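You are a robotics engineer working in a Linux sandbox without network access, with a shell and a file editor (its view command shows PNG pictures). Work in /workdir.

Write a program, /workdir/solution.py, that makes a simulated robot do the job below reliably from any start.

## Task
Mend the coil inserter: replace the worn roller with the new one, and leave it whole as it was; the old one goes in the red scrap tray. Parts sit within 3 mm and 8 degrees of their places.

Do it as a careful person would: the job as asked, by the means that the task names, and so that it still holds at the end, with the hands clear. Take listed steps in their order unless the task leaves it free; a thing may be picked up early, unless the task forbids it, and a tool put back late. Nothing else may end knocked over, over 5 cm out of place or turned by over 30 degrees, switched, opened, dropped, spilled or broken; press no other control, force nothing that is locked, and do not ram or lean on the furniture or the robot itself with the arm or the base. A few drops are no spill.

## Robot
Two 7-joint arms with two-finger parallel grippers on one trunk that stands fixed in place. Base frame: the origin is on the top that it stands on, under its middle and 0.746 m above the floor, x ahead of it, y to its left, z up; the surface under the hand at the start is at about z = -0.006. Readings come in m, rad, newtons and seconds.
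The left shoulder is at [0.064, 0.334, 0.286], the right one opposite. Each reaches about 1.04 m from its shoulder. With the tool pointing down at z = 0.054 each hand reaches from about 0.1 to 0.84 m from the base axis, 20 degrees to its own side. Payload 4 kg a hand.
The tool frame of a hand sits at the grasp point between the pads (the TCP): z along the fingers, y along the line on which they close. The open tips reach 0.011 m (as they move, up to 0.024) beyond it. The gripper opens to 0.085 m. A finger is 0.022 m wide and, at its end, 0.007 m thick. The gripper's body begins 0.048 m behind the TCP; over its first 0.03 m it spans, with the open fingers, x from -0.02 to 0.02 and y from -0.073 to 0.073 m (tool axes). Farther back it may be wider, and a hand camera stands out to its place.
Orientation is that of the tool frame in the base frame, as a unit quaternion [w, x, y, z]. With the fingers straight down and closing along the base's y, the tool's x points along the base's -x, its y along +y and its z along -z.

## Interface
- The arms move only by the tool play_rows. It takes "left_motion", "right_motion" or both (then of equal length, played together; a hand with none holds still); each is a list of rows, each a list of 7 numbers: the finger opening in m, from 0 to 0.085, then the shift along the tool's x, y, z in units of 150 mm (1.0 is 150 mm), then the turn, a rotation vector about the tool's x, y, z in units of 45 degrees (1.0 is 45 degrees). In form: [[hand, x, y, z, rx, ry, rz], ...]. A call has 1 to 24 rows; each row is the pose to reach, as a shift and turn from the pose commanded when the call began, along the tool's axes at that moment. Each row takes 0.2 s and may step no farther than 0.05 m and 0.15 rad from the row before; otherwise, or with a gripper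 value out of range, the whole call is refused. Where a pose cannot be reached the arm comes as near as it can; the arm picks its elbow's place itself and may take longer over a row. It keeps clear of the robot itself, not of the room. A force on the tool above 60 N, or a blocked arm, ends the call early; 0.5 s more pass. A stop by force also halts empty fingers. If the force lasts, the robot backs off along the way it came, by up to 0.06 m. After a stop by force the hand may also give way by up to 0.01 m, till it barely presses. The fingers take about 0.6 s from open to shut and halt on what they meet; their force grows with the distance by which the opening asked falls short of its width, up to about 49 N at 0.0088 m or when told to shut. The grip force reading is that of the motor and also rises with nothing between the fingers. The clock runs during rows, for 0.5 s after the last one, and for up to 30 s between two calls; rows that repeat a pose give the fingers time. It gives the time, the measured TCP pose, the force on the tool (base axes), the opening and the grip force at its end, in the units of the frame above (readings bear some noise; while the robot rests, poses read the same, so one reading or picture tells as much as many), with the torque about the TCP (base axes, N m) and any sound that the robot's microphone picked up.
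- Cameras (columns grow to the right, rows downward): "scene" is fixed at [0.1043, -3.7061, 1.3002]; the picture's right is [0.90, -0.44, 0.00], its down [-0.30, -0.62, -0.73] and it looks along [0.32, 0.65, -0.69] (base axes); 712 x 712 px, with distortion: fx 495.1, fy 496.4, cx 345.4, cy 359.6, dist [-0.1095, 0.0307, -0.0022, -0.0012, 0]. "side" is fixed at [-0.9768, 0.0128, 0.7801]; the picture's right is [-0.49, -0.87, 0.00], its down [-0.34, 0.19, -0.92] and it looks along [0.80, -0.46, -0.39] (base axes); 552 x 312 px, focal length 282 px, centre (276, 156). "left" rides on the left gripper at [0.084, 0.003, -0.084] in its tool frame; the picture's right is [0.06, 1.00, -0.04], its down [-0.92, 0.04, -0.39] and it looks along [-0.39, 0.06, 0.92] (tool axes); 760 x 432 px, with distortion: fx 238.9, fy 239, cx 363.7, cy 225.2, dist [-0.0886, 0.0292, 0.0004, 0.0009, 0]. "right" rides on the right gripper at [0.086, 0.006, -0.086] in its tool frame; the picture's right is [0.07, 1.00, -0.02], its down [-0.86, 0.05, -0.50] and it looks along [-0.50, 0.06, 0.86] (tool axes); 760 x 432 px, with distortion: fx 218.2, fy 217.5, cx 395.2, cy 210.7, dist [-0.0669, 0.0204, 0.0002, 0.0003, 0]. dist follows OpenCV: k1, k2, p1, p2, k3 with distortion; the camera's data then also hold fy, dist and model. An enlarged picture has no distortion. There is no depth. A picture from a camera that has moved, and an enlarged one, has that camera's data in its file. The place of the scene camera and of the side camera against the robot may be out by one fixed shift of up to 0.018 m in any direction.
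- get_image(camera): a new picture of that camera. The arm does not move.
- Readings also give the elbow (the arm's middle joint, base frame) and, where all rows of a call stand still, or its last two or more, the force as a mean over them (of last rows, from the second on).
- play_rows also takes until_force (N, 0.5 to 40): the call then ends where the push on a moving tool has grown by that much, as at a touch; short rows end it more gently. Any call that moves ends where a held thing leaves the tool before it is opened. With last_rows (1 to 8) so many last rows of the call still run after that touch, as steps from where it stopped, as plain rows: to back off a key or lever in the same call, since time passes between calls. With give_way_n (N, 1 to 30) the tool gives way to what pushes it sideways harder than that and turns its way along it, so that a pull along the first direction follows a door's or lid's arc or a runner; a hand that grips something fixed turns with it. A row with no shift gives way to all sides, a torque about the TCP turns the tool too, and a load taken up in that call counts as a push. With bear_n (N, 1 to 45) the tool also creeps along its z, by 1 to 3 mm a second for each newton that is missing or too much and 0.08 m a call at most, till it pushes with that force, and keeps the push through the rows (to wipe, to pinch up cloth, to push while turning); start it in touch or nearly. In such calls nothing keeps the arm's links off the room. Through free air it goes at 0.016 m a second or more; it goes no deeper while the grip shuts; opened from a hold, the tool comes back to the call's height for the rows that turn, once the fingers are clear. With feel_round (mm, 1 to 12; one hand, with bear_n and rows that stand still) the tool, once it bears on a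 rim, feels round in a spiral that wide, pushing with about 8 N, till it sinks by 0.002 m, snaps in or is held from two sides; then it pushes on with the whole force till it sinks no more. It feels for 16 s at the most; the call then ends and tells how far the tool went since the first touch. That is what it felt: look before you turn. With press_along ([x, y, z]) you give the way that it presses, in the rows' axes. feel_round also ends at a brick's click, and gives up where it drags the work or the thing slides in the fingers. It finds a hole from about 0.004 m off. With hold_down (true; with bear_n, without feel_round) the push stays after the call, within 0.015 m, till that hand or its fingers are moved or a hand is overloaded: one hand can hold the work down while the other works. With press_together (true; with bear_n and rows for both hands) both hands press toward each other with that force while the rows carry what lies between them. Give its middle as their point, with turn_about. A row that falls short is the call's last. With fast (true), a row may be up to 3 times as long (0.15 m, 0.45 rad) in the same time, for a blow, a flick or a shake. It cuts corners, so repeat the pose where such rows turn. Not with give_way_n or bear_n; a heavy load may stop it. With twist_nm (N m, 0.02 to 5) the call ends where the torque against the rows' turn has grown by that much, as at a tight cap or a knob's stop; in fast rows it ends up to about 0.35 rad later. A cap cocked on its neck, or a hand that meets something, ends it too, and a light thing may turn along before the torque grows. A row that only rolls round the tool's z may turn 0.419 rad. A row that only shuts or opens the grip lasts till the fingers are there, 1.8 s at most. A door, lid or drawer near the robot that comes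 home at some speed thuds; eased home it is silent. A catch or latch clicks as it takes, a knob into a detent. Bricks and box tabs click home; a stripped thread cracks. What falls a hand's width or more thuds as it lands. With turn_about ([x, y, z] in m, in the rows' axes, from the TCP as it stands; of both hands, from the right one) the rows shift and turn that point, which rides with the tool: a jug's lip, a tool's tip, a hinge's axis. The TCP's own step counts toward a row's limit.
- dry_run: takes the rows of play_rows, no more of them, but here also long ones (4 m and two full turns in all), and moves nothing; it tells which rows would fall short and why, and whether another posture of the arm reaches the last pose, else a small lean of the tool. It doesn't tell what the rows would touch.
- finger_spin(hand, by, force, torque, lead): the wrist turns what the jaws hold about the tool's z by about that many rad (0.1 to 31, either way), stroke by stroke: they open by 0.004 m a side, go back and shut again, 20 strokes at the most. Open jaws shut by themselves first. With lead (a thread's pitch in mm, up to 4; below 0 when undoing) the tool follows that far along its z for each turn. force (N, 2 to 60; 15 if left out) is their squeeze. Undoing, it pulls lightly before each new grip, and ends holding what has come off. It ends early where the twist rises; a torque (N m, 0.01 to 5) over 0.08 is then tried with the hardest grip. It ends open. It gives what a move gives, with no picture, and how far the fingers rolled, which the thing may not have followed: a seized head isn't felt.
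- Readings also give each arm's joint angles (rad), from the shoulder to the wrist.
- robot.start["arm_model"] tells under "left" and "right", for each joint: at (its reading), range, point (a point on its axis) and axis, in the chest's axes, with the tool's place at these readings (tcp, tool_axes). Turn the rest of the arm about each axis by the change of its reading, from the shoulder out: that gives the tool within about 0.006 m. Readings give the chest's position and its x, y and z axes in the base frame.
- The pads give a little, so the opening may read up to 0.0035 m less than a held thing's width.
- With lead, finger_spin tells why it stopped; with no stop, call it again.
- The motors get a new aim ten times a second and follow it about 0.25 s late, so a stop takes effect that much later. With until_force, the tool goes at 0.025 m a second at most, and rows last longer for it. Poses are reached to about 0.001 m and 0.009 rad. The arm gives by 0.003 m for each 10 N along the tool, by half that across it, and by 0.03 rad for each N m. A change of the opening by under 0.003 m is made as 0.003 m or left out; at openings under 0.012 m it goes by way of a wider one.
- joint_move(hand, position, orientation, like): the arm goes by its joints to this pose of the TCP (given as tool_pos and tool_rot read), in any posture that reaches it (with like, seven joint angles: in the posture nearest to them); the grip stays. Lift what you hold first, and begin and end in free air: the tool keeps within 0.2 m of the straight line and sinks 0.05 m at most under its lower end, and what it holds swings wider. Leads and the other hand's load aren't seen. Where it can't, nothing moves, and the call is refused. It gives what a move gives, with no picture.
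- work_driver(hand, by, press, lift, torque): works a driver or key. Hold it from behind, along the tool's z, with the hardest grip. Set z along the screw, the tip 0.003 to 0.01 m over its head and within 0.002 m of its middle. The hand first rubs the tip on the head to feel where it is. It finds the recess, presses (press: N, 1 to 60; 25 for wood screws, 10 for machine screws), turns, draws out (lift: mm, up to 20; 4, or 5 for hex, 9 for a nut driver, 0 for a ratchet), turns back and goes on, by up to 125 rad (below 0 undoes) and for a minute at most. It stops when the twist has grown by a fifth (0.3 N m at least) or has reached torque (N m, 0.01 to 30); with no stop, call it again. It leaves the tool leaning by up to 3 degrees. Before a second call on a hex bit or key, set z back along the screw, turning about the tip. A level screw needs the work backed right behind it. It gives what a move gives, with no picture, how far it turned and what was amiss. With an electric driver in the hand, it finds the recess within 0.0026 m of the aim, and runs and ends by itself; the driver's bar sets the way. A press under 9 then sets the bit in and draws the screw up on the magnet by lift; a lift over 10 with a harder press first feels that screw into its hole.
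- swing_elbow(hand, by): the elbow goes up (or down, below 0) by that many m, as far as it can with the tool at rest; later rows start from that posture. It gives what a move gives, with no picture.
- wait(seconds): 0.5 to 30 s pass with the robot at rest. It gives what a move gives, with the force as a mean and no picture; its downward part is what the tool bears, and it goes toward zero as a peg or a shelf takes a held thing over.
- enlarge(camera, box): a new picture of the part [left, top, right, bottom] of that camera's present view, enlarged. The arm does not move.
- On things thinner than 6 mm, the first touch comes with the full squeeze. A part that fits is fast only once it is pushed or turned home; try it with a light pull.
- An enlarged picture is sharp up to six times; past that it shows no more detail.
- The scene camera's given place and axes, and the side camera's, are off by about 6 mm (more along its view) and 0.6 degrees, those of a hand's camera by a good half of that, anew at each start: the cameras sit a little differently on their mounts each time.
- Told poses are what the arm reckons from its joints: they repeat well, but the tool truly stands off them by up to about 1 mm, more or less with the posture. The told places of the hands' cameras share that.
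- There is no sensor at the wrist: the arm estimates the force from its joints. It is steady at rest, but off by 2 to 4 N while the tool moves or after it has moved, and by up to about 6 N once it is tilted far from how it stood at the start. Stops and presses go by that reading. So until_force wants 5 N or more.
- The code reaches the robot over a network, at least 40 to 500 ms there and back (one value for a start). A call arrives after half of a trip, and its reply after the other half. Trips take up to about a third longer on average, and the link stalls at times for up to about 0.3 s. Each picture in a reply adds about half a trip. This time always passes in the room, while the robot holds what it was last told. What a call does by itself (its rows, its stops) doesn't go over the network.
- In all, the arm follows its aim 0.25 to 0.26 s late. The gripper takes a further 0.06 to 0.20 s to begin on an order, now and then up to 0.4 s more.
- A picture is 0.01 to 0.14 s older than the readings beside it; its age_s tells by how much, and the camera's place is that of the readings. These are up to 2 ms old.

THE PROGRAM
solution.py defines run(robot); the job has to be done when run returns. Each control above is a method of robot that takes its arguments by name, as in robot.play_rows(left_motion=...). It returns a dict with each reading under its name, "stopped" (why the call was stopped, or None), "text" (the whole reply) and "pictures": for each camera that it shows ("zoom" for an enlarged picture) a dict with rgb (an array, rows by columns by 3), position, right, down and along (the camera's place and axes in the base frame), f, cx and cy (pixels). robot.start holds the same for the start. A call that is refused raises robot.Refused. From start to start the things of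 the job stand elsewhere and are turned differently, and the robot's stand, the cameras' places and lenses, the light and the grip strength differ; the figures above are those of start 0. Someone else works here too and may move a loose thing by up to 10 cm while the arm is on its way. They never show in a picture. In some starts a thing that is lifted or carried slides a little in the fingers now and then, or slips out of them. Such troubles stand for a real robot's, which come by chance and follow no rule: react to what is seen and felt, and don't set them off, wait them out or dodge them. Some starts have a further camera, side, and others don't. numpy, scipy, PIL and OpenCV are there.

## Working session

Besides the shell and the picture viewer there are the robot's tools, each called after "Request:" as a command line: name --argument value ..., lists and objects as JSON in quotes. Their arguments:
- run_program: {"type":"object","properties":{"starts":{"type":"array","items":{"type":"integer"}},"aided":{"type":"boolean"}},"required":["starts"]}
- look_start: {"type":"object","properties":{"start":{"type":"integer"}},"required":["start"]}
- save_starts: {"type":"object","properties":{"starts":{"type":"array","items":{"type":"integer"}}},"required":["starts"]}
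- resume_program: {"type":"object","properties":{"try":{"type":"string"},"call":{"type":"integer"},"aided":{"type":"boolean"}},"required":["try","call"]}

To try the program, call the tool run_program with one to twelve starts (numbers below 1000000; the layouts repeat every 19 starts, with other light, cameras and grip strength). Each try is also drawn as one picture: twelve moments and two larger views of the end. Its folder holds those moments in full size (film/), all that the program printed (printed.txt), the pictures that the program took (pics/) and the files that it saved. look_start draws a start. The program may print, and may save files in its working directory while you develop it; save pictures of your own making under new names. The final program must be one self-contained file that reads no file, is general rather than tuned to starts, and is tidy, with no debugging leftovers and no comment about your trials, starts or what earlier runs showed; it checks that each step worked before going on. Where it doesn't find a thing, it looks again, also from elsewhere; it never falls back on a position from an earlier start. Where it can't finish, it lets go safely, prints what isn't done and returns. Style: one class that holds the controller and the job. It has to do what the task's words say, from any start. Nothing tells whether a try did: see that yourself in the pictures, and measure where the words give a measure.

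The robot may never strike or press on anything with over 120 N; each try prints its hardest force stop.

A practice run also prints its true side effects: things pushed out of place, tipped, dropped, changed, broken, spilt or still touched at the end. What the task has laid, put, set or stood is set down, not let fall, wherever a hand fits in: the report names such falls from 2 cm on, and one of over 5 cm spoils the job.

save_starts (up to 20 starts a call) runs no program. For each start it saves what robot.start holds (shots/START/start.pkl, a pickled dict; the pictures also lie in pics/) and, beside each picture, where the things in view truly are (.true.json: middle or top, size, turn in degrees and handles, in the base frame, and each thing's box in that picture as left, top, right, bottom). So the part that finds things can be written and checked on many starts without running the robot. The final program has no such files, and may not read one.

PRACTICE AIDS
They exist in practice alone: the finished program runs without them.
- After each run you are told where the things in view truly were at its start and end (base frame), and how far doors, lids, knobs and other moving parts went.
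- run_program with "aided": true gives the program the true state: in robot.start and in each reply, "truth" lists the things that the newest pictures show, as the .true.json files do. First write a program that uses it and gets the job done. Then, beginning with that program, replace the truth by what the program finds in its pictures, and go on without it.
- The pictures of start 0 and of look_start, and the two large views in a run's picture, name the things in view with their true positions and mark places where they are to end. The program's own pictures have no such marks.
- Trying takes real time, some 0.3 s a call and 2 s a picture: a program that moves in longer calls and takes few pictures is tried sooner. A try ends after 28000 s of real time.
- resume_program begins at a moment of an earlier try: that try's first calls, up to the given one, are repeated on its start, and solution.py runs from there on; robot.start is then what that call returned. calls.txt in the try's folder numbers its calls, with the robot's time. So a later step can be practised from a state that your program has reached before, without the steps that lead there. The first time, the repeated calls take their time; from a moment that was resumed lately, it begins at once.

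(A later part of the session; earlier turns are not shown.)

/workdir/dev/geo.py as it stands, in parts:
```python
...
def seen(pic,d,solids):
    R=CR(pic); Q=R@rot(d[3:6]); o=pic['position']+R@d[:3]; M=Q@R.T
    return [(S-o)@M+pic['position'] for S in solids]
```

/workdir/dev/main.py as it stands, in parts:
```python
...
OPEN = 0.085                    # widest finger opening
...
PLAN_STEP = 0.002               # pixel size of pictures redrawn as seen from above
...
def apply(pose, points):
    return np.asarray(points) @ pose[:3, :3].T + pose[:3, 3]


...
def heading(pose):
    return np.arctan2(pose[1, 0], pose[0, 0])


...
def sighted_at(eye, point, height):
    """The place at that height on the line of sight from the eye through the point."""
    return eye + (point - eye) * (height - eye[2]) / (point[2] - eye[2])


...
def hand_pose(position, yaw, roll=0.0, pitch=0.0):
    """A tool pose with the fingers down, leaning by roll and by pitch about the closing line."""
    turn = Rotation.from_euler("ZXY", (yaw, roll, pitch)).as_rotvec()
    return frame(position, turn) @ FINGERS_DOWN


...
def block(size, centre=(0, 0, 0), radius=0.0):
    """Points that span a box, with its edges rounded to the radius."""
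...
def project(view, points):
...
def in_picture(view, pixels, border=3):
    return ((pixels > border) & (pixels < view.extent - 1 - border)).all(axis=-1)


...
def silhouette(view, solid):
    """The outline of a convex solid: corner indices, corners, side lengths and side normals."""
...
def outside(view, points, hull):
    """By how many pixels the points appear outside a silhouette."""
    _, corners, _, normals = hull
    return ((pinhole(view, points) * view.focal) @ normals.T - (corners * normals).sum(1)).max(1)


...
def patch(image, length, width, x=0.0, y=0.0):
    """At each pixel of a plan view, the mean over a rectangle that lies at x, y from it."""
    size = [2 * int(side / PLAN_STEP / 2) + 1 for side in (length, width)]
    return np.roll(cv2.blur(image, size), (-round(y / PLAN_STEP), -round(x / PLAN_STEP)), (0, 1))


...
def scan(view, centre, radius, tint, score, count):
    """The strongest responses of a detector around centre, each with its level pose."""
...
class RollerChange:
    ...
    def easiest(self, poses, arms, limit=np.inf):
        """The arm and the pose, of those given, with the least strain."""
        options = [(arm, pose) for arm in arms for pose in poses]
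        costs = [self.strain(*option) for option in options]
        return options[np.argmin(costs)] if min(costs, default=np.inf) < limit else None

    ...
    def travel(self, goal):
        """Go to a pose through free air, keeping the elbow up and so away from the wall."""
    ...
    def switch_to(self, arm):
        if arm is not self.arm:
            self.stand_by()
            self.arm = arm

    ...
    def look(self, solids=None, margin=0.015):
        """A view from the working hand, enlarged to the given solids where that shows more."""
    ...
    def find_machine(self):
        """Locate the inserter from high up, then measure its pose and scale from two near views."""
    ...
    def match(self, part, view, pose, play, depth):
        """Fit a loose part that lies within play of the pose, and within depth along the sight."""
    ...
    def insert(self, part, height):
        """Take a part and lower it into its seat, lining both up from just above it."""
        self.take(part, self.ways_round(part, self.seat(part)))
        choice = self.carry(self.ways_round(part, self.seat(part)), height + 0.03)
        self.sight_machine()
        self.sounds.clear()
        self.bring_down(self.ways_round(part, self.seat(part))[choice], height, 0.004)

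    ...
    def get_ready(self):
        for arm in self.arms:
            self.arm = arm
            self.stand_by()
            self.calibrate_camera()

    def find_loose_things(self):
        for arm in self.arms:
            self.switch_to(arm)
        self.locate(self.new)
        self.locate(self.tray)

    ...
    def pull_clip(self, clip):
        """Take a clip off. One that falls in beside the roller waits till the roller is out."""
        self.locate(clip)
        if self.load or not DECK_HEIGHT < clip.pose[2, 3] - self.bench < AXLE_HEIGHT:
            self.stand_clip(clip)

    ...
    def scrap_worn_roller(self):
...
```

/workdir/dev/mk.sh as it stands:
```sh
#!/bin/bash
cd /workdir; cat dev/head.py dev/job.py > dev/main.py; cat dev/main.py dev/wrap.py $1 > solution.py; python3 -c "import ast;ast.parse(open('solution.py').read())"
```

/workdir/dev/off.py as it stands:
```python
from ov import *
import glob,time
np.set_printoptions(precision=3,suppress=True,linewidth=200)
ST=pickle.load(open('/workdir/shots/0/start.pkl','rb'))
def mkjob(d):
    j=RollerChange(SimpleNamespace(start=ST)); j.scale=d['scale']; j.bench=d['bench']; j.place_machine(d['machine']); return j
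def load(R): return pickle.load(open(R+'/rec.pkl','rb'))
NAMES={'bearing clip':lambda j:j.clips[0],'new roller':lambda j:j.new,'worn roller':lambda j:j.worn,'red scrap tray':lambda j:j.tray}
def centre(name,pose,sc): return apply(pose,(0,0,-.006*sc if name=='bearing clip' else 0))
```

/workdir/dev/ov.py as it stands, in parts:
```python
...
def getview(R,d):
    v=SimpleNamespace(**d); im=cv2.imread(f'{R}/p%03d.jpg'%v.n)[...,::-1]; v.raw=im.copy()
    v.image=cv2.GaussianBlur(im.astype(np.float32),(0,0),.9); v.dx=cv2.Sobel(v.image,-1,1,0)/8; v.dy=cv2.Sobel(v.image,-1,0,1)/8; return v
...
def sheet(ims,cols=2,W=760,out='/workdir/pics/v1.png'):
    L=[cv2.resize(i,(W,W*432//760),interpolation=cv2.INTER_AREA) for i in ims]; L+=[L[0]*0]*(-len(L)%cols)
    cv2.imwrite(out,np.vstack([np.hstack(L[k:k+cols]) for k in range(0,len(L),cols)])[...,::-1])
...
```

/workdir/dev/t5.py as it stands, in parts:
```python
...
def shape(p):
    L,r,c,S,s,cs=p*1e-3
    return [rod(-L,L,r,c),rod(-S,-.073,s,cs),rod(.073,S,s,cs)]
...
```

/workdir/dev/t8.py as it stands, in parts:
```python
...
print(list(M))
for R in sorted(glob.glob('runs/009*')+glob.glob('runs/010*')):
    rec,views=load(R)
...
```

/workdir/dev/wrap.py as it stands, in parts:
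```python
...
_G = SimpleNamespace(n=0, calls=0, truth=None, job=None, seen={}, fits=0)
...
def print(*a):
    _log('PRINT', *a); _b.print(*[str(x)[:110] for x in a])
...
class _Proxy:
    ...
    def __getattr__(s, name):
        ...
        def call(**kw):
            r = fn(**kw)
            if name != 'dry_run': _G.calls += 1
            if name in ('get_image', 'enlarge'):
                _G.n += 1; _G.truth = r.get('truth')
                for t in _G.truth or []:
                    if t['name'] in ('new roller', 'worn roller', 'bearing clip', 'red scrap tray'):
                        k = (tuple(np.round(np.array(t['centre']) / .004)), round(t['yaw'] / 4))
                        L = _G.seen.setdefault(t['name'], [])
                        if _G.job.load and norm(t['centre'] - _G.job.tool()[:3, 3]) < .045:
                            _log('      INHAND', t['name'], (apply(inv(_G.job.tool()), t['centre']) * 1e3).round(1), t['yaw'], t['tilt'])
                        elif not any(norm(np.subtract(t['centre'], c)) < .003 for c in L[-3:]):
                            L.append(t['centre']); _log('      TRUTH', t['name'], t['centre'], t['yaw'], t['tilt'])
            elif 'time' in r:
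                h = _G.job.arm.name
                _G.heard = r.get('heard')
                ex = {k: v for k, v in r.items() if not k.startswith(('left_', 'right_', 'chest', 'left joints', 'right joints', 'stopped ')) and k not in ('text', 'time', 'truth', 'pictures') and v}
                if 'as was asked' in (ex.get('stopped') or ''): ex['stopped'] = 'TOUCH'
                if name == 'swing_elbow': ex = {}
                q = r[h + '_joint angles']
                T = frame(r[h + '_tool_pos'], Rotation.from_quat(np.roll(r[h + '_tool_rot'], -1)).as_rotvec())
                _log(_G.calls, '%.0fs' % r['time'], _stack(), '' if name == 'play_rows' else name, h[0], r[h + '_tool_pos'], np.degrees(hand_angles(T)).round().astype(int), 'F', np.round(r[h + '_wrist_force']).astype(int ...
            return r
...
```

```bash
cd /workdir; cat > dev/after.sh <<'E'
#!/bin/bash
# after.sh RUN PATTERN N [NTH]: log lines after the NTH match, fits of the search thinned out
n=$(grep -nE "$2" runs/$1/log.txt | sed -n ${4:-1}p | cut -d: -f1)
tail -n +$((n-${B:-1})) runs/$1/log.txt | python3 -c "
import sys,re
best=None
for l in list(sys.stdin)+['']:
    m=re.match(r' +fit \d+ pic (\d+) match .* sup ([\d.]+)',l)
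    if best and (not m or m[1]!=best[0]): print(best[2],end=''); best=None
    if m:
        if not best or float(m[2])>best[1]: best=(m[1],float(m[2]),l)
    else: print(l,end='')
" 2>/dev/null | sed -E 's/(refit_clip|pull_clip|scrap_worn_roller|fit_new_roller|get_ready|stand_clip|insert)\///g; s/j3,7 [-0-9.]+ [-0-9.]+//; s/ +/ /g; s/bearing clip/clip/; s/ roller//; s/moved \[[^]]*\] //; s/\[ /[/g' | head -$3 | cut -c1-${W:-150}
E
chmod +x dev/after.sh; B=4 dev/after.sh 011_start2 FORCED 12; echo; dev/after.sh 011_start17 FORCED 60
```

```text
62 100s take/lower r [0.3816, -0.138, 0.0712] [-45 0 0] F [0 0 0] w 0.0495 g0 
63 101s take/fingers r [0.382, -0.1376, 0.0715] [-45 0 0] F [1 2 1] w 0.0337 g47 
64 104s take/rise r [0.3822, -0.1375, 0.0955] [-45 0 0] F [0 -1 -3] w 0.0337 g47 
65 105s carry r [0.3873, -0.1525, 0.1328] [-53 0 0] F [-1 -1 1] w 0.0605 g0 
PRINT FORCED DROP worn 1 16
66 107s carry r [0.3872, -0.1525, 0.1325] [-53 0 0] F [-1 -1 1] w 0.0 g38 
PRINT Trying again: the worn has slipped out of the fingers
67 108s back_off/rise r [0.3868, -0.1531, 0.1602] [-53 0 0] F [-1 0 1] w 0.0 g38 
68 109s locate/hover/travel r [0.3874, -0.1525, 0.2258] [-60 0 0] F [0 0 1] w 0.0851 g2 
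 TRUTH worn [0.385, -0.139, 0.072] -45.0 31
 fit 30 pic 23 match worn sup 0.69 vis 1.00 [0.4059 -0.0668 0.0231] 6.0deg ERR [20.9 72.2 -48.9]
 fit 34 pic 24 match worn sup 0.75 vis 1.00 [0.4011 -0.0798 0.0734] 1.8deg ERR [16.1 59.2 1.4]

67 119s carry r [0.3201, -0.2462, 0.1371] [-138 0 -8] F [-1 2 1] w 0.0604 g0 
PRINT FORCED DROP worn 8 15
68 120s carry r [0.3201, -0.2462, 0.1369] [-138 0 -8] F [-1 2 1] w 0.0 g29 
PRINT Trying again: the worn has slipped out of the fingers
69 122s back_off/rise r [0.32, -0.2462, 0.1649] [-138 0 -8] F [1 2 1] w 0.0 g29 
70 123s locate/hover/travel r [0.3177, -0.2485, 0.2301] [-150 0 0] F [-1 2 1] w 0.0853 g0 
 TRUTH worn [0.318, -0.278, 0.015] -159.0 100
 TRUTH red scrap tray [0.299, -0.36, 0.013] -79.0 0
 fit 33 pic 23 match worn sup 0.42 vis 1.00 [0.3289 -0.3095 0.0804] 3.4deg ERR [10.9 -31.5 65.4]
 fit 35 pic 24 match worn sup 0.83 vis 1.00 [0.3175 -0.2773 0.0176] 3.1deg ERR [-0.5 0.7 2.6]
 fit 40 pic 25 match worn sup 0.42 vis 1.00 [0.3202 -0.363 0.0727] 6.8deg ERR [2.2 -85. 57.7]
 fit 42 pic 26 match worn sup 0.60 vis 1.00 [0.3148 -0.272 0.0486] 5.0deg ERR [-3.2 6. 33.6]
 fit 46 pic 27 match worn sup 0.40 vis 1.00 [0.3434 -0.3961 0.0116] 2.6deg ERR [25.4 -118.1 -3.4]
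77 129s locate/hover/travel r [0.3165, -0.2784, 0.2301] [150 0 0] F [1 2 1] w 0.0853 g0 
 fit 50 pic 28 match worn sup 0.79 vis 1.00 [0.3173 -0.278 0.0167] 3.4deg ERR [-0.7 -0. 1.7]
79 132s take/travel r [0.3198, -0.2784, 0.1151] [-159 0 -8] F [1 0 1] w 0.0504 g0 
 fit 54 pic 29 match worn sup 0.73 vis 1.00 [0.3181 -0.2777 0.0177] 2.1deg ERR [0.1 0.3 2.7]
81 134s take/travel r [0.3198, -0.2774, 0.0665] [-159 0 -12] F [0 2 2] w 0.0504 g0 
82 136s take/lower r [0.3201, -0.2772, 0.0433] [-159 0 -11] F [-1 1 4] w 0.0504 g0 {'stopped': 'TOUCH'}
83 138s take/lower r [0.3202, -0.2771, 0.0433] [-159 0 -11] F [0 1 2] w 0.0504 g0 {'stopped': 'TOUCH'}
PRINT Trying again: something is in the way of the worn
84 141s back_off/rise r [0.3201, -0.2774, 0.1637] [-159 0 -11] F [2 0 1] w 0.0504 g0 
85 142s take/travel r [0.3265, -0.2965, 0.111] [-159 -12 -8] F [1 0 2] w 0.0504 g0 
 fit 55 pic 30 match worn sup 0.71 vis 1.00 [0.3184 -0.278 0.0176] 1.2deg ERR [0.4 0. 2.6]
87 144s take/travel r [0.3229, -0.2882, 0.0659] [-159 -12 -8] F [0 1 1] w 0.0504 g0 
88 146s take/lower r [0.3224, -0.2846, 0.0529] [-159 -12 -8] F [2 2 2] w 0.0504 g0 {'stopped': 'TOUCH'}
89 147s take/lower r [0.3226, -0.2838, 0.0502] [-159 -12 -8] F [-1 1 2] w 0.0504 g0 {'stopped': 'stopped in row 3 (right hand): the force on the tool 
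PRINT Trying again: stopped in row 3 (right hand): the force on the tool passed its limit at 60 N (the readings are from after the stop); the commande
90 150s back_off/rise r [0.3306, -0.3073, 0.164] [-159 -12 -8] F [1 0 2] w 0.0504 g0 {'stops so far': '1, the hardest at 60 N'}
91 152s take/travel r [0.3263, -0.2965, 0.1105] [-159 -12 -8] F [1 0 1] w 0.0504 g0 {'stops so far': '1, the hardest at 60 N'}
 TRUTH red scrap tray [0.3, -0.365, 0.013] -80.0 0
 fit 56 pic 31 match worn sup 0.70 vis 1.00 [0.3182 -0.278 0.0175] 1.3deg ERR [0.2 0. 2.5]
93 153s take/travel r [0.3232, -0.2875, 0.0662] [-159 -12 -8] F [2 2 2] w 0.0504 g0 {'stops so far': '1, the hardest at 60 N'}
94 155s take/lower r [0.3215, -0.2842, 0.05] [-159 -12 -8] F [1 1 2] w 0.0504 g0 {'stopped': 'TOUCH', 'stops so far': '1, the hardest at 60 N'}
95 156s take/lower r [0.3217, -0.2843, 0.05] [-159 -12 -8] F [1 1 0] w 0.0504 g0 {'stopped': 'TOUCH', 'stops so far': '1, the hardest at 60 N'}
PRINT Trying again: something is in the way of the worn
96 159s back_off/rise r [0.3303, -0.307, 0.1644] [-159 -12 -8] F [1 2 1] w 0.0504 g0 {'stops so far': '1, the hardest at 60 N'}
97 162s take/switch_to/stand_by/travel r [0.1393, -0.5455, 0.3694] [-160 0 0] F [1 1 -1] w 0.0504 g0 {'stops so far': '1, the hardest at 60 N'}
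98 169s take/travel l [0.2937, -0.1654, 0.1638] [40 0 0] F [-2 0 0] w 0.0504 g0 {'stops so far': '1, the hardest at 60 N'}
99 171s take/travel swing_elbow l [0.294, -0.1644, 0.1645] [40 0 0] F [-2 -1 1] w 0.0504 g0 
100 173s take/travel l [0.3183, -0.2765, 0.1114] [21 0 0] F [-2 -2 1] w 0.0504 g0 {'stops so far': '1, the hardest at 60 N'}
 fit 57 pic 32 match worn sup 0.79 vis 1.00 [0.3182 -0.2773 0.0168] 0.9deg ERR [0.2 0.7 1.8]
102 175s take/travel l [0.319, -0.276, 0.0664] [21 0 0] F [-1 1 1] w 0.0504 g0 {'stops so far': '1, the hardest at 60 N'}
103 178s take/lower l [0.3192, -0.2767, 0.0319] [21 0 0] F [0 0 1] w 0.0504 g0 {'stops so far': '1, the hardest at 60 N'}
104 180s take/fingers l [0.3193, -0.277, 0.0322] [21 0 0] F [0 -1 1] w 0.0332 g37 {'stops so far': '1, the hardest at 60 N'}
105 181s take/rise l [0.3189, -0.277, 0.0558] [21 0 0] F [-2 -1 -3] w 0.0332 g37 {'stops so far': '1, the hardest at 60 N'}
106 182s carry l [0.317, -0.2859, 0.0758] [19 -2 0] F [-1 0 -1] w 0.0604 g0 {'stops so far': '1, the hardest at 60 N'}
PRINT FORCED DROP worn 0 4
107 184s carry l [0.3169, -0.286, 0.0757] [19 -2 0] F [-1 0 -1] w 0.0 g20 {'stops so far': '1, the hardest at 60 N'}
PRINT Trying again: the worn has slipped out of the fingers
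108 186s back_off/rise l [0.3158, -0.2834, 0.1647] [19 -2 0] F [0 -1 0] w 0.0 g20 {'stops so far': '1, the hardest at 60 N'}
109 193s locate/hover/switch_to/stand_by/travel l [0.2182, 0.4762, 0.3403] [140 0 0] F [0 -1 -1] w 0.0 g20 {'stops so far': '1, the hardest at 60 N'}
110 196s locate/hover/switch_to/stand_by/travel swing_elbow l [0.2181, 0.476, 0.3404] [140 0 0] F [-1 -1 0] w 0.0 g20 
111 197s locate/hover/switch_to/stand_by/travel l [0.1386, 0.5462, 0.3693] [160 0 0] F [0 0 1] w 0.0 g20 {'stops so far': '1, the hardest at 60 N'}
112 201s locate/hover/travel r [0.3174, -0.2869, 0.2292] [90 0 0] F [0 1 1] w 0.0853 g0 {'stops so far': '1, the hardest at 60 N'}
113 203s locate/hover/travel swing_elbow r [0.3164, -0.2872, 0.2294] [90 0 0] F [0 1 1] w 0.0853 g0 
 TRUTH worn [0.315, -0.284, 0.015] -161.0 102
 fit 58 pic 34 match worn sup 0.67 vis 1.00 [0.3152 -0.2839 0.0147] 1.3deg ERR [0.2 0.1 -0.3]
 fit 63 pic 35 match worn sup 0.39 vis 1.00 [0.3082 -0.3483 0.0968] 2.5deg ERR [-6.8 -64.3 81.8]
 fit 66 pic 36 match worn sup 0.64 vis 0.89 [0.4352 -0.0504 0.011 ] 3.9deg ERR [120.2 233.6 -4. ]
```

```bash
cd /workdir; sed -i "s/'stopped ')) and k not in ('text', 'time', 'truth', 'pictures')/'stopped ')) and k not in ('text', 'time', 'truth', 'pictures', 'stops so far')/" dev/wrap.py; B=0 dev/after.sh 011_start2 FORCED 24 | tail -17;  python3 dev/ov.py 3 runs/011_start2 p22 p24 p28 runs/011_start17 p22 54 55 runs/011_start16 p27 runs/011_start5 p23 p24; B=0 dev/after.sh 011_start16 FORCED 26 2;  B=0 dev/after.sh 011_start5 FORCED 24
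```

```text
 fit 34 pic 24 match worn sup 0.75 vis 1.00 [0.4011 -0.0798 0.0734] 1.8deg ERR [16.1 59.2 1.4]
 fit 40 pic 25 match worn sup 0.64 vis 1.00 [0.4464 -0.1044 0.0128] 12.3deg ERR [61.4 34.6 -59.2]
 fit 42 pic 26 match worn sup 0.62 vis 1.00 [0.4824 -0.1405 0.0119] 1.5deg ERR [97.4 -1.5 -60.1]
 fit 47 pic 27 match worn sup 0.65 vis 1.00 [0.438 -0.1166 0.0715] 1.8deg ERR [53. 22.4 -0.5]
75 114s locate/hover/travel r [0.4003, -0.0798, 0.2247] [-60 0 0] F [0 -1 1] w 0.0847 g0 
 fit 52 pic 28 match worn sup 0.79 vis 1.00 [0.3959 -0.0748 0.0448] 1.0deg ERR [10.9 64.2 -27.2]
77 116s take/travel r [0.4106, -0.0612, 0.1401] [-45 -12 0] F [0 0 0] w 0.0499 g0 
78 118s take/travel swing_elbow r [0.4105, -0.0612, 0.1401] [-46 -12 0] F [0 0 0] w 0.0499 g0 
 fit 54 pic 29 match worn sup 0.66 vis 1.00 [0.3911 -0.0775 0.0441] 0.4deg ERR [6.1 61.5 -27.9]
80 119s take/travel r [0.3986, -0.07, 0.0939] [-46 -12 0] F [0 0 1] w 0.0499 g0 
81 122s take/lower r [0.3944, -0.0745, 0.0593] [-46 -12 0] F [2 2 0] w 0.0499 g0 
82 123s take/fingers r [0.3972, -0.0715, 0.0586] [-45 -10 0] F [6 8 0] w 0.0363 g46 
83 124s take/rise r [0.3973, -0.0715, 0.0591] [-46 -9 0] F [12 8 -46] w 0.0352 g45 
84 126s carry r [0.3976, -0.0728, 0.0612] [-54 -3 7] F [-1 -3 0] w 0.0337 g48 {'stopped': 'stopped in row 4 (right hand): the arm was blocked (hand on
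PRINT Trying again: stopped in row 4 (right hand): the arm was blocked (hand on something outside); the commanded pose is now the measured one
85 128s back_off/rise r [0.3973, -0.0728, 0.0622] [-53 -2 7] F [-2 -2 0] w 0.0323 g47 {'stopped': 'stopped in row 4 (right hand): the force on the too
PRINT Trying again: stopped in row 4 (right hand): the force on the tool passed its limit at 66 N (the readings are from after the stop); the commande
PRINT FORCED DROP worn 4 15
96 187s carry l [0.272, -0.1223, 0.0869] [83 0 0] F [0 -1 0] w 0.0 g34 
PRINT Trying again: the worn has slipped out of the fingers
97 190s back_off/rise l [0.2718, -0.1225, 0.1623] [83 0 0] F [-1 -1 -1] w 0.0 g33 
98 191s locate/hover/travel l [0.2716, -0.1222, 0.2279] [90 0 0] F [1 -1 0] w 0.085 g0 
 TRUTH new [0.304, -0.117, 0.02] -97.0 91
 TRUTH clip [0.254, -0.132, 0.008] -85.0 40
 fit 41 pic 29 match worn sup 0.73 vis 1.00 [0.3024 -0.1197 0.0448] 12.4deg ERR [34.4 148.3 13.8]
 fit 45 pic 30 match worn sup 0.76 vis 0.93 [0.5036 -0.2113 0.0424] 0.2deg ERR [235.6 56.7 11.4]
 fit 48 pic 31 match worn sup 0.67 vis 1.00 [0.301 -0.1321 0.0486] 9.8deg ERR [33. 135.9 17.6]
 fit 52 pic 32 match worn sup 0.63 vis 1.00 [0.4544 -0.1249 -0.0015] 5.5deg ERR [186.4 143.1 -32.5]
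 fit 57 pic 33 match worn sup 0.64 vis 0.94 [0.4078 -0.1497 0.0946] 7.9deg ERR [139.8 118.3 63.6]
105 202s locate/hover/switch_to/stand_by/travel l [0.1389, 0.5467, 0.3671] [160 0 0] F [0 0 -1] w 0.085 g0 
106 205s locate/hover/switch_to/stand_by/travel swing_elbow l [0.1391, 0.5469, 0.367] [160 0 0] F [0 -1 1] w 0.085 g0 
107 209s locate/hover/travel r [0.5039, -0.2111, 0.2275] [150 0 0] F [-1 -1 0] w 0.085 g0 
 fit 63 pic 34 match worn sup 0.65 vis 1.00 [0.5216 -0.2024 0.0014] 2.8deg ERR [253.6 65.6 -29.6]
109 212s locate/hover/travel r [0.3025, -0.12, 0.2281] [180 0 0] F [1 -2 2] w 0.085 g0 
 fit 66 pic 35 match worn sup 0.56 vis 1.00 [0.303 -0.119 0.0214] 2.8deg ERR [35. 149. -9.6]
111 214s locate/hover/travel r [0.301, -0.132, 0.2281] [-180 0 0] F [-1 1 -1] w 0.085 g0 
 fit 68 pic 36 match worn sup 0.42 vis 1.00 [0.3046 -0.1295 0.0338] 4.5deg ERR [36.6 138.5 2.8]
113 218s locate/hover/travel r [0.4072, -0.149, 0.2284] [180 0 0] F [0 1 0] w 0.085 g0 
 fit 75 pic 37 match worn sup 0.52 vis 1.00 [0.4205 -0.1403 0.101 ] 8.8deg ERR [152.5 127.7 70. ]
115 222s locate/hover/travel r [0.271, -0.1225, 0.3684] [-150 0 0] F [-1 0 1] w 0.085 g0 
 fit 76 pic 39 match worn sup 0.85 vis 1.00 [0.3042 -0.1186 0.0202] 5.0deg ERR [36.2 149.4 -10.8]
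 fit 80 pic 40 match worn sup 0.77 vis 1.00 [0.3064 -0.1146 0.0364] 21.1deg ERR [38.4 153.4 5.4]
 fit 84 pic 41 match worn sup 0.56 vis 1.00 [0.4256 -0.1538 -0.0058] 3.1deg ERR [157.6 114.2 -36.8]
PRINT FORCED DROP worn 8 13
79 116s carry l [0.292, -0.2521, 0.1374] [21 0 0] F [1 0 -4] w 0.0 g33 
PRINT Trying again: the worn has slipped out of the fingers
80 117s back_off/rise l [0.2918, -0.2531, 0.1657] [21 0 0] F [-1 -1 -4] w 0.0 g33 
81 118s locate/hover/travel l [0.2914, -0.2516, 0.2308] [30 0 0] F [0 -1 -2] w 0.0848 g0 
 TRUTH worn [0.314, -0.321, 0.025] -168.0 113
 TRUTH red scrap tray [0.276, -0.308, 0.013] -93.0 0
 fit 48 pic 27 match worn sup 0.61 vis 1.00 [0.4099 -0.1487 0.0828] 19.8deg ERR [95.9 172.3 57.8]
 fit 50 pic 28 match worn sup 0.59 vis 1.00 [0.4604 -0.1364 -0.007 ] 1.5deg ERR [146.4 184.6 -32. ]
 fit 54 pic 29 match worn sup 0.65 vis 1.00 [0.4656 -0.0884 -0.0062] 1.4deg ERR [151.6 232.6 -31.2]
 fit 61 pic 30 match worn sup 0.49 vis 0.89 [0.4246 -0.442 0.0868] 13.4deg ERR [110.6 -121. 61.8]
 fit 65 pic 31 match worn sup 0.68 vis 0.71 [0.5194 -0.3626 0.0534] 27.1deg ERR [205.4 -41.6 28.4]
88 122s locate/hover/travel l [0.4091, -0.1483, 0.2306] [30 0 0] F [0 -1 -2] w 0.0848 g0 
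 fit 69 pic 32 match worn sup 0.52 vis 1.00 [0.4015 -0.155 0.0823] 5.4deg ERR [87.5 166. 57.3]
90 128s locate/hover/switch_to/stand_by/travel l [0.1384, 0.5457, 0.3747] [160 0 0] F [0 -2 -3] w 0.0848 g0 
91 129s locate/hover/switch_to/stand_by/travel l [0.139, 0.5458, 0.3746] [160 0 0] F [-1 -2 -4] w 0.0848 g0 
92 130s locate/hover/switch_to/stand_by/travel swing_elbow l [0.1388, 0.5457, 0.3748] [160 0 0] F [0 0 -4] w 0.0848 g0 
93 134s locate/hover/travel r [0.2925, -0.2518, 0.3697] [90 0 0] F [-2 -2 -1] w 0.0852 g0 
94 136s locate/hover/travel swing_elbow r [0.2919, -0.2521, 0.3708] [90 0 0] F [-1 0 0] w 0.0852 g0 
 fit 71 pic 34 match worn sup 0.97 vis 0.85 [0.4265 0.104 0.0193] 4.9deg ERR [112.5 425. -5.7]
97 141s locate/hover/travel r [0.4263, 0.1061, 0.2298] [120 0 0] F [-2 -2 1] w 0.0852 g0 
98 143s locate/hover/travel swing_elbow r [0.4264, 0.1058, 0.2303] [120 0 0] F [-2 0 0] w 0.0852 g0 
 fit 74 pic 35 match worn sup 0.85 vis 1.00 [0.4267 0.1025 0.016 ] 0.2deg ERR [112.7 423.5 -9. ]
100 148s take/switch_to/stand_by/travel r [0.1416, -0.5393, 0.3702] [-160 0 0] F [-2 3 1] w 0.0852 g0 
```

View /workdir/pics/v1.png

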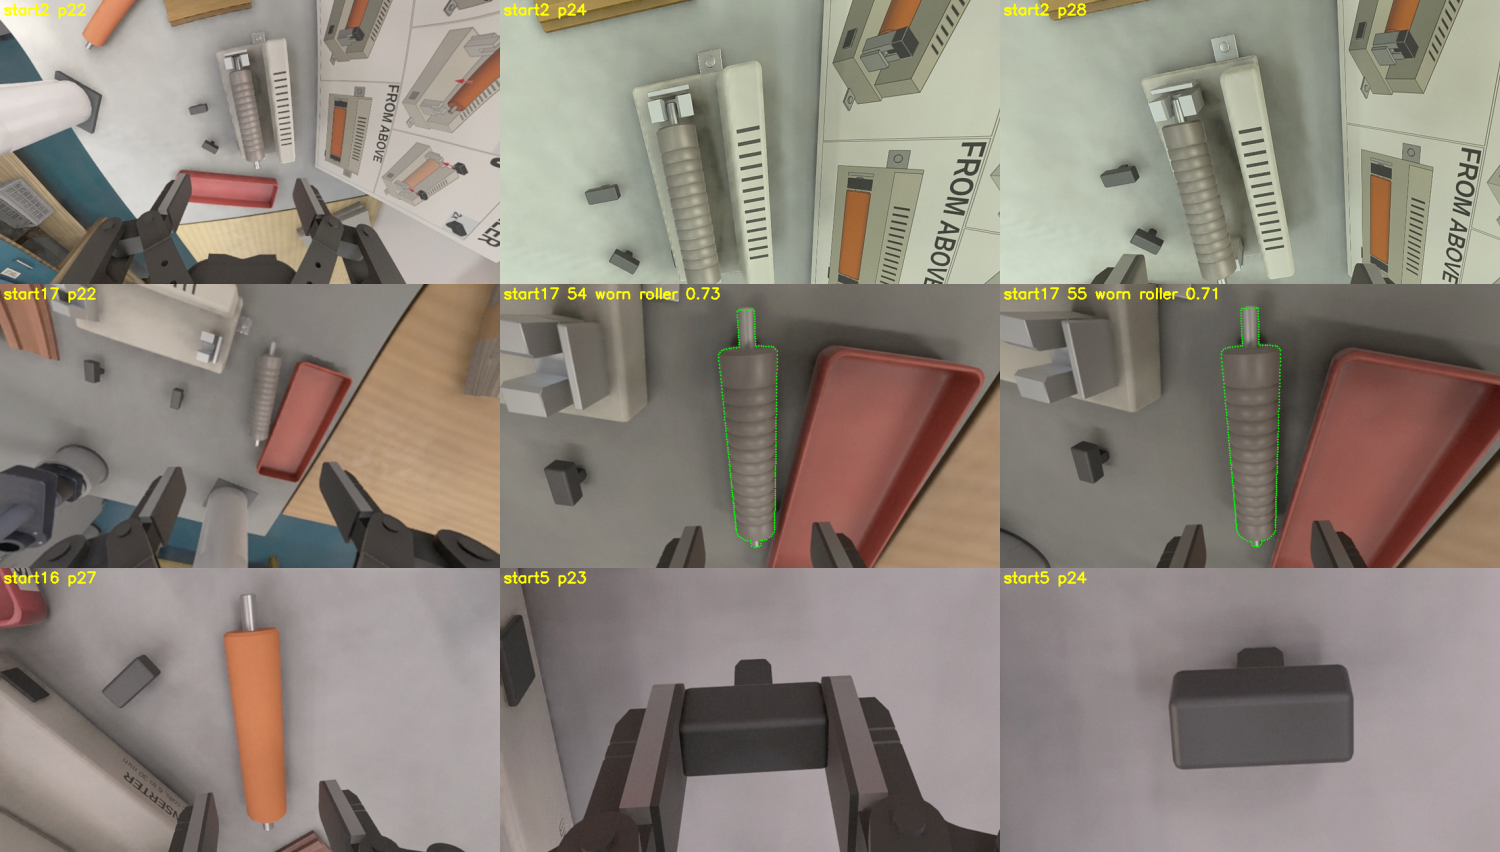

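```bash
cd /workdir; cat > dev/g5.py <<'E'
from off import *
def wire(im,v,P,pts,col):
    from scipy.spatial import ConvexHull
    h=ConvexHull(pts); 
    for i,(s,nb) in enumerate(zip(h.simplices,h.neighbors)):
        for k in range(3):
            if h.equations[i,:3]@h.equations[nb[k],:3]<.999:
                a,b=[s[m] for m in range(3) if m!=k]
                for p in project(v,apply(P,np.linspace(pts[a],pts[b],int(norm(pts[a]-pts[b])/.002)+2))): cv2.circle(im,tuple(int(round(x)) for x in p),0,col,-1)
def prism(x,prof): return np.array([(s*x,y,z) for s in (-1,1) for y,z in prof])/1e3
exec(open('/tmp/model.py').read())
if __name__=='__main__':
    ims=[]
    for a in sys.argv[1:]:
        if '/' in a: R=a; rec,views=load(R); continue
        d=views[int(a)]; v=getview(R,d['view']); im=(255*(v.raw/255.)**1.2).astype(np.uint8)
        for s,c in zip(MODEL,[(255,0,0),(0,0,255),(0,160,0),(0,160,0),(255,0,255),(255,0,255)]): wire(im,v,d['machine'],s*d['scale'],c)
        ims.append(im)
    sheet(ims,2)
E
cat > /tmp/model.py <<'E'
MODEL=[prism(110,[(-35,-66),(-35,-28),(80,-28),(80,-66)]),prism(110,[(46,-28),(46,28),(76,28),(76,-28)])]
E
python3 - <<'E'
import sys; sys.path.insert(0,'dev')
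from off import *
for R in ['runs/011_start16','runs/011_start18','runs/011_start14']:
    rec,views=load(R); out=[]
    for n,d in views.items():
        if d['machine'] is None: continue
        v=SimpleNamespace(**d['view']); p=project(v,apply(d['machine'],block((.22,.11,.09),(0,.02,-.02))))
        if in_picture(v,p).mean()>.7 and v.focal[0]>330: out.append((n,int(v.focal[0]),tuple((apply(inv(d['machine']),v.eye)*100).round().astype(int).tolist())))
    print(R,out)
E
```

```text
runs/011_start16 [(31, 444, (11, -7, 25)), (32, 555, (11, -7, 25)), (33, 469, (11, -7, 25))]
runs/011_start18 []
runs/011_start14 [(25, 339, (7, 0, 17)), (27, 375, (7, 0, 24))]
```

```bash
cd /workdir; cat > /tmp/hook.py <<'E'

def _hook(job):
    job.get_ready(); job.find_machine(); job.find_loose_things()
    for c in job.clips: job.pull_clip(c)
    job.scrap_worn_roller()
    box = [apply(job.machine, block((.22, .12, .09), (0, .02, -.02)))]
    h = heading(job.machine)
    for p, yaw, roll, pitch in (((.13, .02, .1), np.pi, 0, -.5), ((-.13, .02, .1), 0, 0, -.5), ((0, -.1, .1), np.pi / 2, 0, -.4), ((.085, .0, .16), 0, 0, 0), ((.085, .08, .16), 0, 0, 0), ((0, .0, .16), 0, 0, 0)):
        c = job.easiest([hand_pose(apply(job.machine, p), h + yaw, roll, pitch * k) for k in (1,)], job.arms)
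        if not c: print('no', p); continue
        job.switch_to(c[0]); job.arm.opening = OPEN; job.travel(c[1]); job.look(box, .005); print(p, _G.n)
E
dev/mk.sh /tmp/hook.py
```

```text
(no output)
```

Request:
run_program --starts '[5]' --aided true

```text
start 5: the program ran to its end; ended at 153 s after 102 calls; force stops 0; side effects: none; picture: runs/012_start5/film.png
truly, at the start (base frame, m): new roller middle [0.427, 0.1, 0.016], turned 128.0 degrees; bearing clip middle [0.353, -0.042, 0.08], turned -97.0 degrees; bearing clip middle [0.334, -0.198, 0.08], turned -97.0 degrees; worn roller middle [0.343, -0.12, 0.061], turned -97.0 degrees; scrap tray top [0.274, -0.301, 0.003], turned -91.0 degrees; red scrap tray middle [0.274, -0.301, 0.013], turned -91.0 degrees; roller leaflet middle [0.588, -0.179, 0.129], turned -98.0 degrees; green binding disc middle [0.421, 0.249, 0.021], turned -7.0 degrees; red binding disc middle [0.378, 0.254, 0.021], turned -7.0 degrees; blue binding disc middle [0.336, 0.259, 0.021], turned -7.0 degrees; yellow binding disc middle [0.293, 0.264, 0.021], turned -7.0 degrees
truly, at the end (base frame, m): new roller middle [0.427, 0.1, 0.016], turned 128.0 degrees; bearing clip middle [0.255, -0.047, 0.013], turned -97.0 degrees; bearing clip middle [0.233, -0.186, 0.013], turned -97.0 degrees; worn roller middle [0.271, -0.303, 0.02], turned 179.0 degrees; scrap tray top [0.274, -0.301, 0.003], turned -91.0 degrees; roller leaflet middle [0.588, -0.179, 0.129], turned -98.0 degrees; red scrap tray middle [0.274, -0.301, 0.013], turned -91.0 degrees; punched pocket notebook middle [0.397, 0.583, 0.056], turned -7.0 degrees; red binding disc middle [0.378, 0.254, 0.021], turned -7.0 degrees; green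 binding disc middle [0.421, 0.249, 0.021], turned -7.0 degrees; blue binding disc middle [0.336, 0.259, 0.021], turned -7.0 degrees; yellow binding disc middle [0.293, 0.264, 0.021], turned -7.0 degrees
(0.13, 0.02, 0.1) 30
(-0.13, 0.02, 0.1) 31
(0, -0.1, 0.1) 32
(0.085, 0.0, 0.16) 33
(0.085, 0.08, 0.16) 34
(0, 0.0, 0.16) 35
```

```bash
cd /workdir; python3 dev/g5.py runs/012_start5 30 31 32 33 34 35
```

```text
(no output)
```

View /workdir/pics/v1.png

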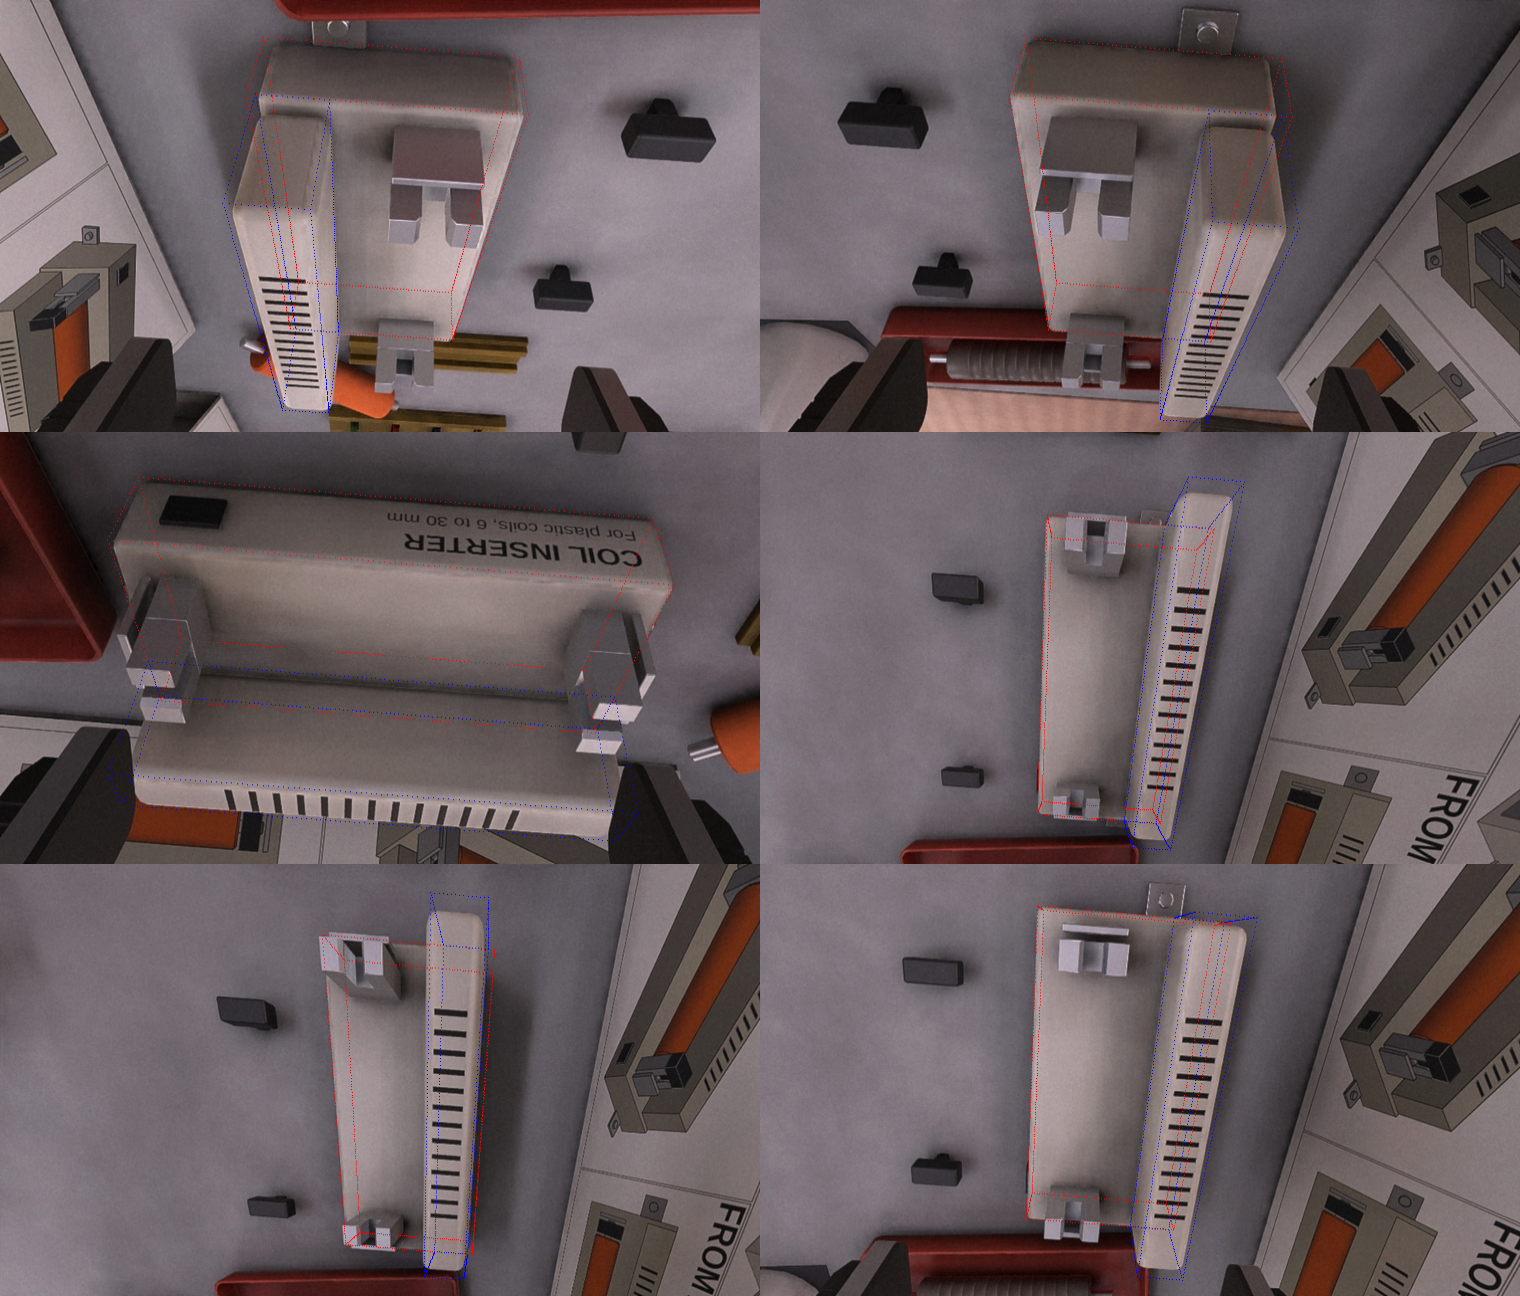

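```bash
cd /workdir; cat > dev/t10.py <<'E'
from off import *
import main
def ripple_score(period, n=4, w=.03, side=.03):
    def score(image):
        phase = 2 * np.pi * np.arange(image.shape[1]) * PLAN_STEP / period
        detail = image - patch(image, period, 0)
        detail = detail / (patch(np.abs(detail), period, 0) + EPS)
        ripple = np.hypot(*(patch(detail * wave(phase), w, 0.014) for wave in (np.cos, np.sin)))
        row = np.min([patch(ripple, 0, 0, x) for x in np.linspace(-.06+w/2,.06-w/2,n)], axis=0)
        return row + patch(ripple,.12-w,0) - np.mean([patch(ripple, 0.08, 0, y=y) for y in (-side, side)], axis=0)
    return score
data=[]
for R in sorted(glob.glob('runs/011*')+glob.glob('runs/010*')+glob.glob('runs/009*')):
    rec,views=load(R); seen=[]
    for n,d in views.items():
        if d['machine'] is None or not np.any(d['view']['dist']) or not .2<d['tool'][2,3]: continue
        t=[t for t in d['truth'] if t['name']=='worn roller']
        if not t: continue
        c=np.array(t[0]['centre']); v=SimpleNamespace(**d['view'])
        if c[2]>.12 or norm(c[:2]-d['tool'][:2,3])>.17 or not in_picture(v,project(v,c[None]),50)[0] or any(outside(v,c[None],silhouette(v,k))[0]<30 for k in v.covers): continue
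        seat=norm(c-d['machine'][:3,3])<.005
        key=(seat,d['tool'][2,3]>.3)
        if seat and key in seen: continue
        seen.append(key); data.append((R,n,d,c,seat))
print(len(data))
for EPS,n_,w,H in ((.01,3,.04,(.036,.075,.105)),(.004,3,.04,(.036,.075,.105)),(.01,4,.03,(.036,.09))):
    res={}
    for R,n,d,c,seat in data:
        j=mkjob(d); v=getview(R,d['view'])
        L=[(s,p) for h in H for s,p in scan(v,(*d['tool'][:2,3],j.bench+h),.26,darkness,ripple_score(.01*j.scale,n_,w),6)]
        L=[(s,p) for s,p in L if not (lambda q:abs(q[0])<.1 and .04<q[1]<.08)(apply(inv(j.machine),sighted_at(v.eye,p[:3,3],j.machine[2,3]+.028)))]
        L.sort(key=lambda l:-l[0])
        ok=[norm(sighted_at(v.eye,p[:3,3],c[2])-c)<.025 for s,p in L]
        rank=ok.index(True) if any(ok) else -1
        res.setdefault((bool(seat),bool(d['tool'][2,3]>.3)),[]).append(rank)
        if rank and not seat: print('   ',R,n,rank)
    print(EPS,n_,w,res)
E
time python3 dev/t10.py
```

```text
39
0.01 3 0.04 {(True, True): [0, 0, 0, 0, 0, 0, 0, 0, 0, 0, 0, 0, 0, 0, 0, 0, 0, 0], (True, False): [1, 1, 0, 0, 0, 0, 0, 0, 0, 0, 0, 0], (False, True): [0, 0, 0], (False, False): [0, 0, 0, 0, 0, 0]}
0.004 3 0.04 {(True, True): [0, 0, 0, 0, 0, 0, 0, 0, 0, 0, 0, 0, 0, 0, 0, 0, 0, 0], (True, False): [0, 1, 0, 0, 0, 0, 0, 0, 0, 0, 0, 0], (False, True): [0, 0, 0], (False, False): [0, 0, 0, 0, 0, 0]}
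0.01 4 0.03 {(True, True): [0, 0, 0, 0, 0, 0, 0, 0, 0, 2, 0, 0, 0, 0, 0, 0, 0, 0], (True, False): [4, 1, 0, 0, 0, 0, 0, 0, 0, 0, 1, 0], (False, True): [0, 0, 0], (False, False): [0, 0, 0, 0, 0, 0]}
real	0m44.100s
user	1m20.051s
sys	0m0.399s
```

```bash
cd /workdir; python3 - <<'E'
import cv2,numpy as np,pickle
ims=[]
for R,n in (('runs/012_start5',30),('runs/011_start2',22),('runs/010_start13',24)):
    im=cv2.imread(f'{R}/p{n:03d}.jpg'); ims.append((255*(im/255.)**.55).astype(np.uint8))
im=cv2.imread('runs/011_start2/p001.jpg'); ims.append((255*(im/255.)**.55).astype(np.uint8))
cv2.imwrite('pics/v1.png',np.hstack([cv2.resize(ims[1][240:,130:640],(760,432*2//3)),ims[2][144:]]))
E
grep -n "torque" -r runs/011_start17/calls.txt | head -3; head -c 600 runs/011_start17/calls.txt
```

```text
1 3.1 s play_rows
2 3.4 s enlarge
3 9.2 s play_rows
4 13.0 s play_rows
5 16.0 s swing_elbow
6 16.3 s enlarge
7 18.6 s play_rows
8 18.9 s get_image
9 21.2 s play_rows
10 21.5 s enlarge
11 24.8 s play_rows
12 25.1 s enlarge
13 26.9 s play_rows
14 27.1 s enlarge
15 32.0 s play_rows
16 34.9 s swing_elbow
17 38.2 s play_rows
18 42.7 s play_rows
19 42.9 s get_image
20 44.3 s enlarge
21 47.5 s play_rows
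22 47.8 s enlarge
23 50.8 s play_rows
24 51.1 s get_image
25 52.0 s enlarge
26 54.8 s play_rows
27 55.0 s enlarge
28 57.8 s play_rows
29 58.1 s get_image
30 60.2 s play_rows
31 60.5 s enlarge
32 61.8 
```

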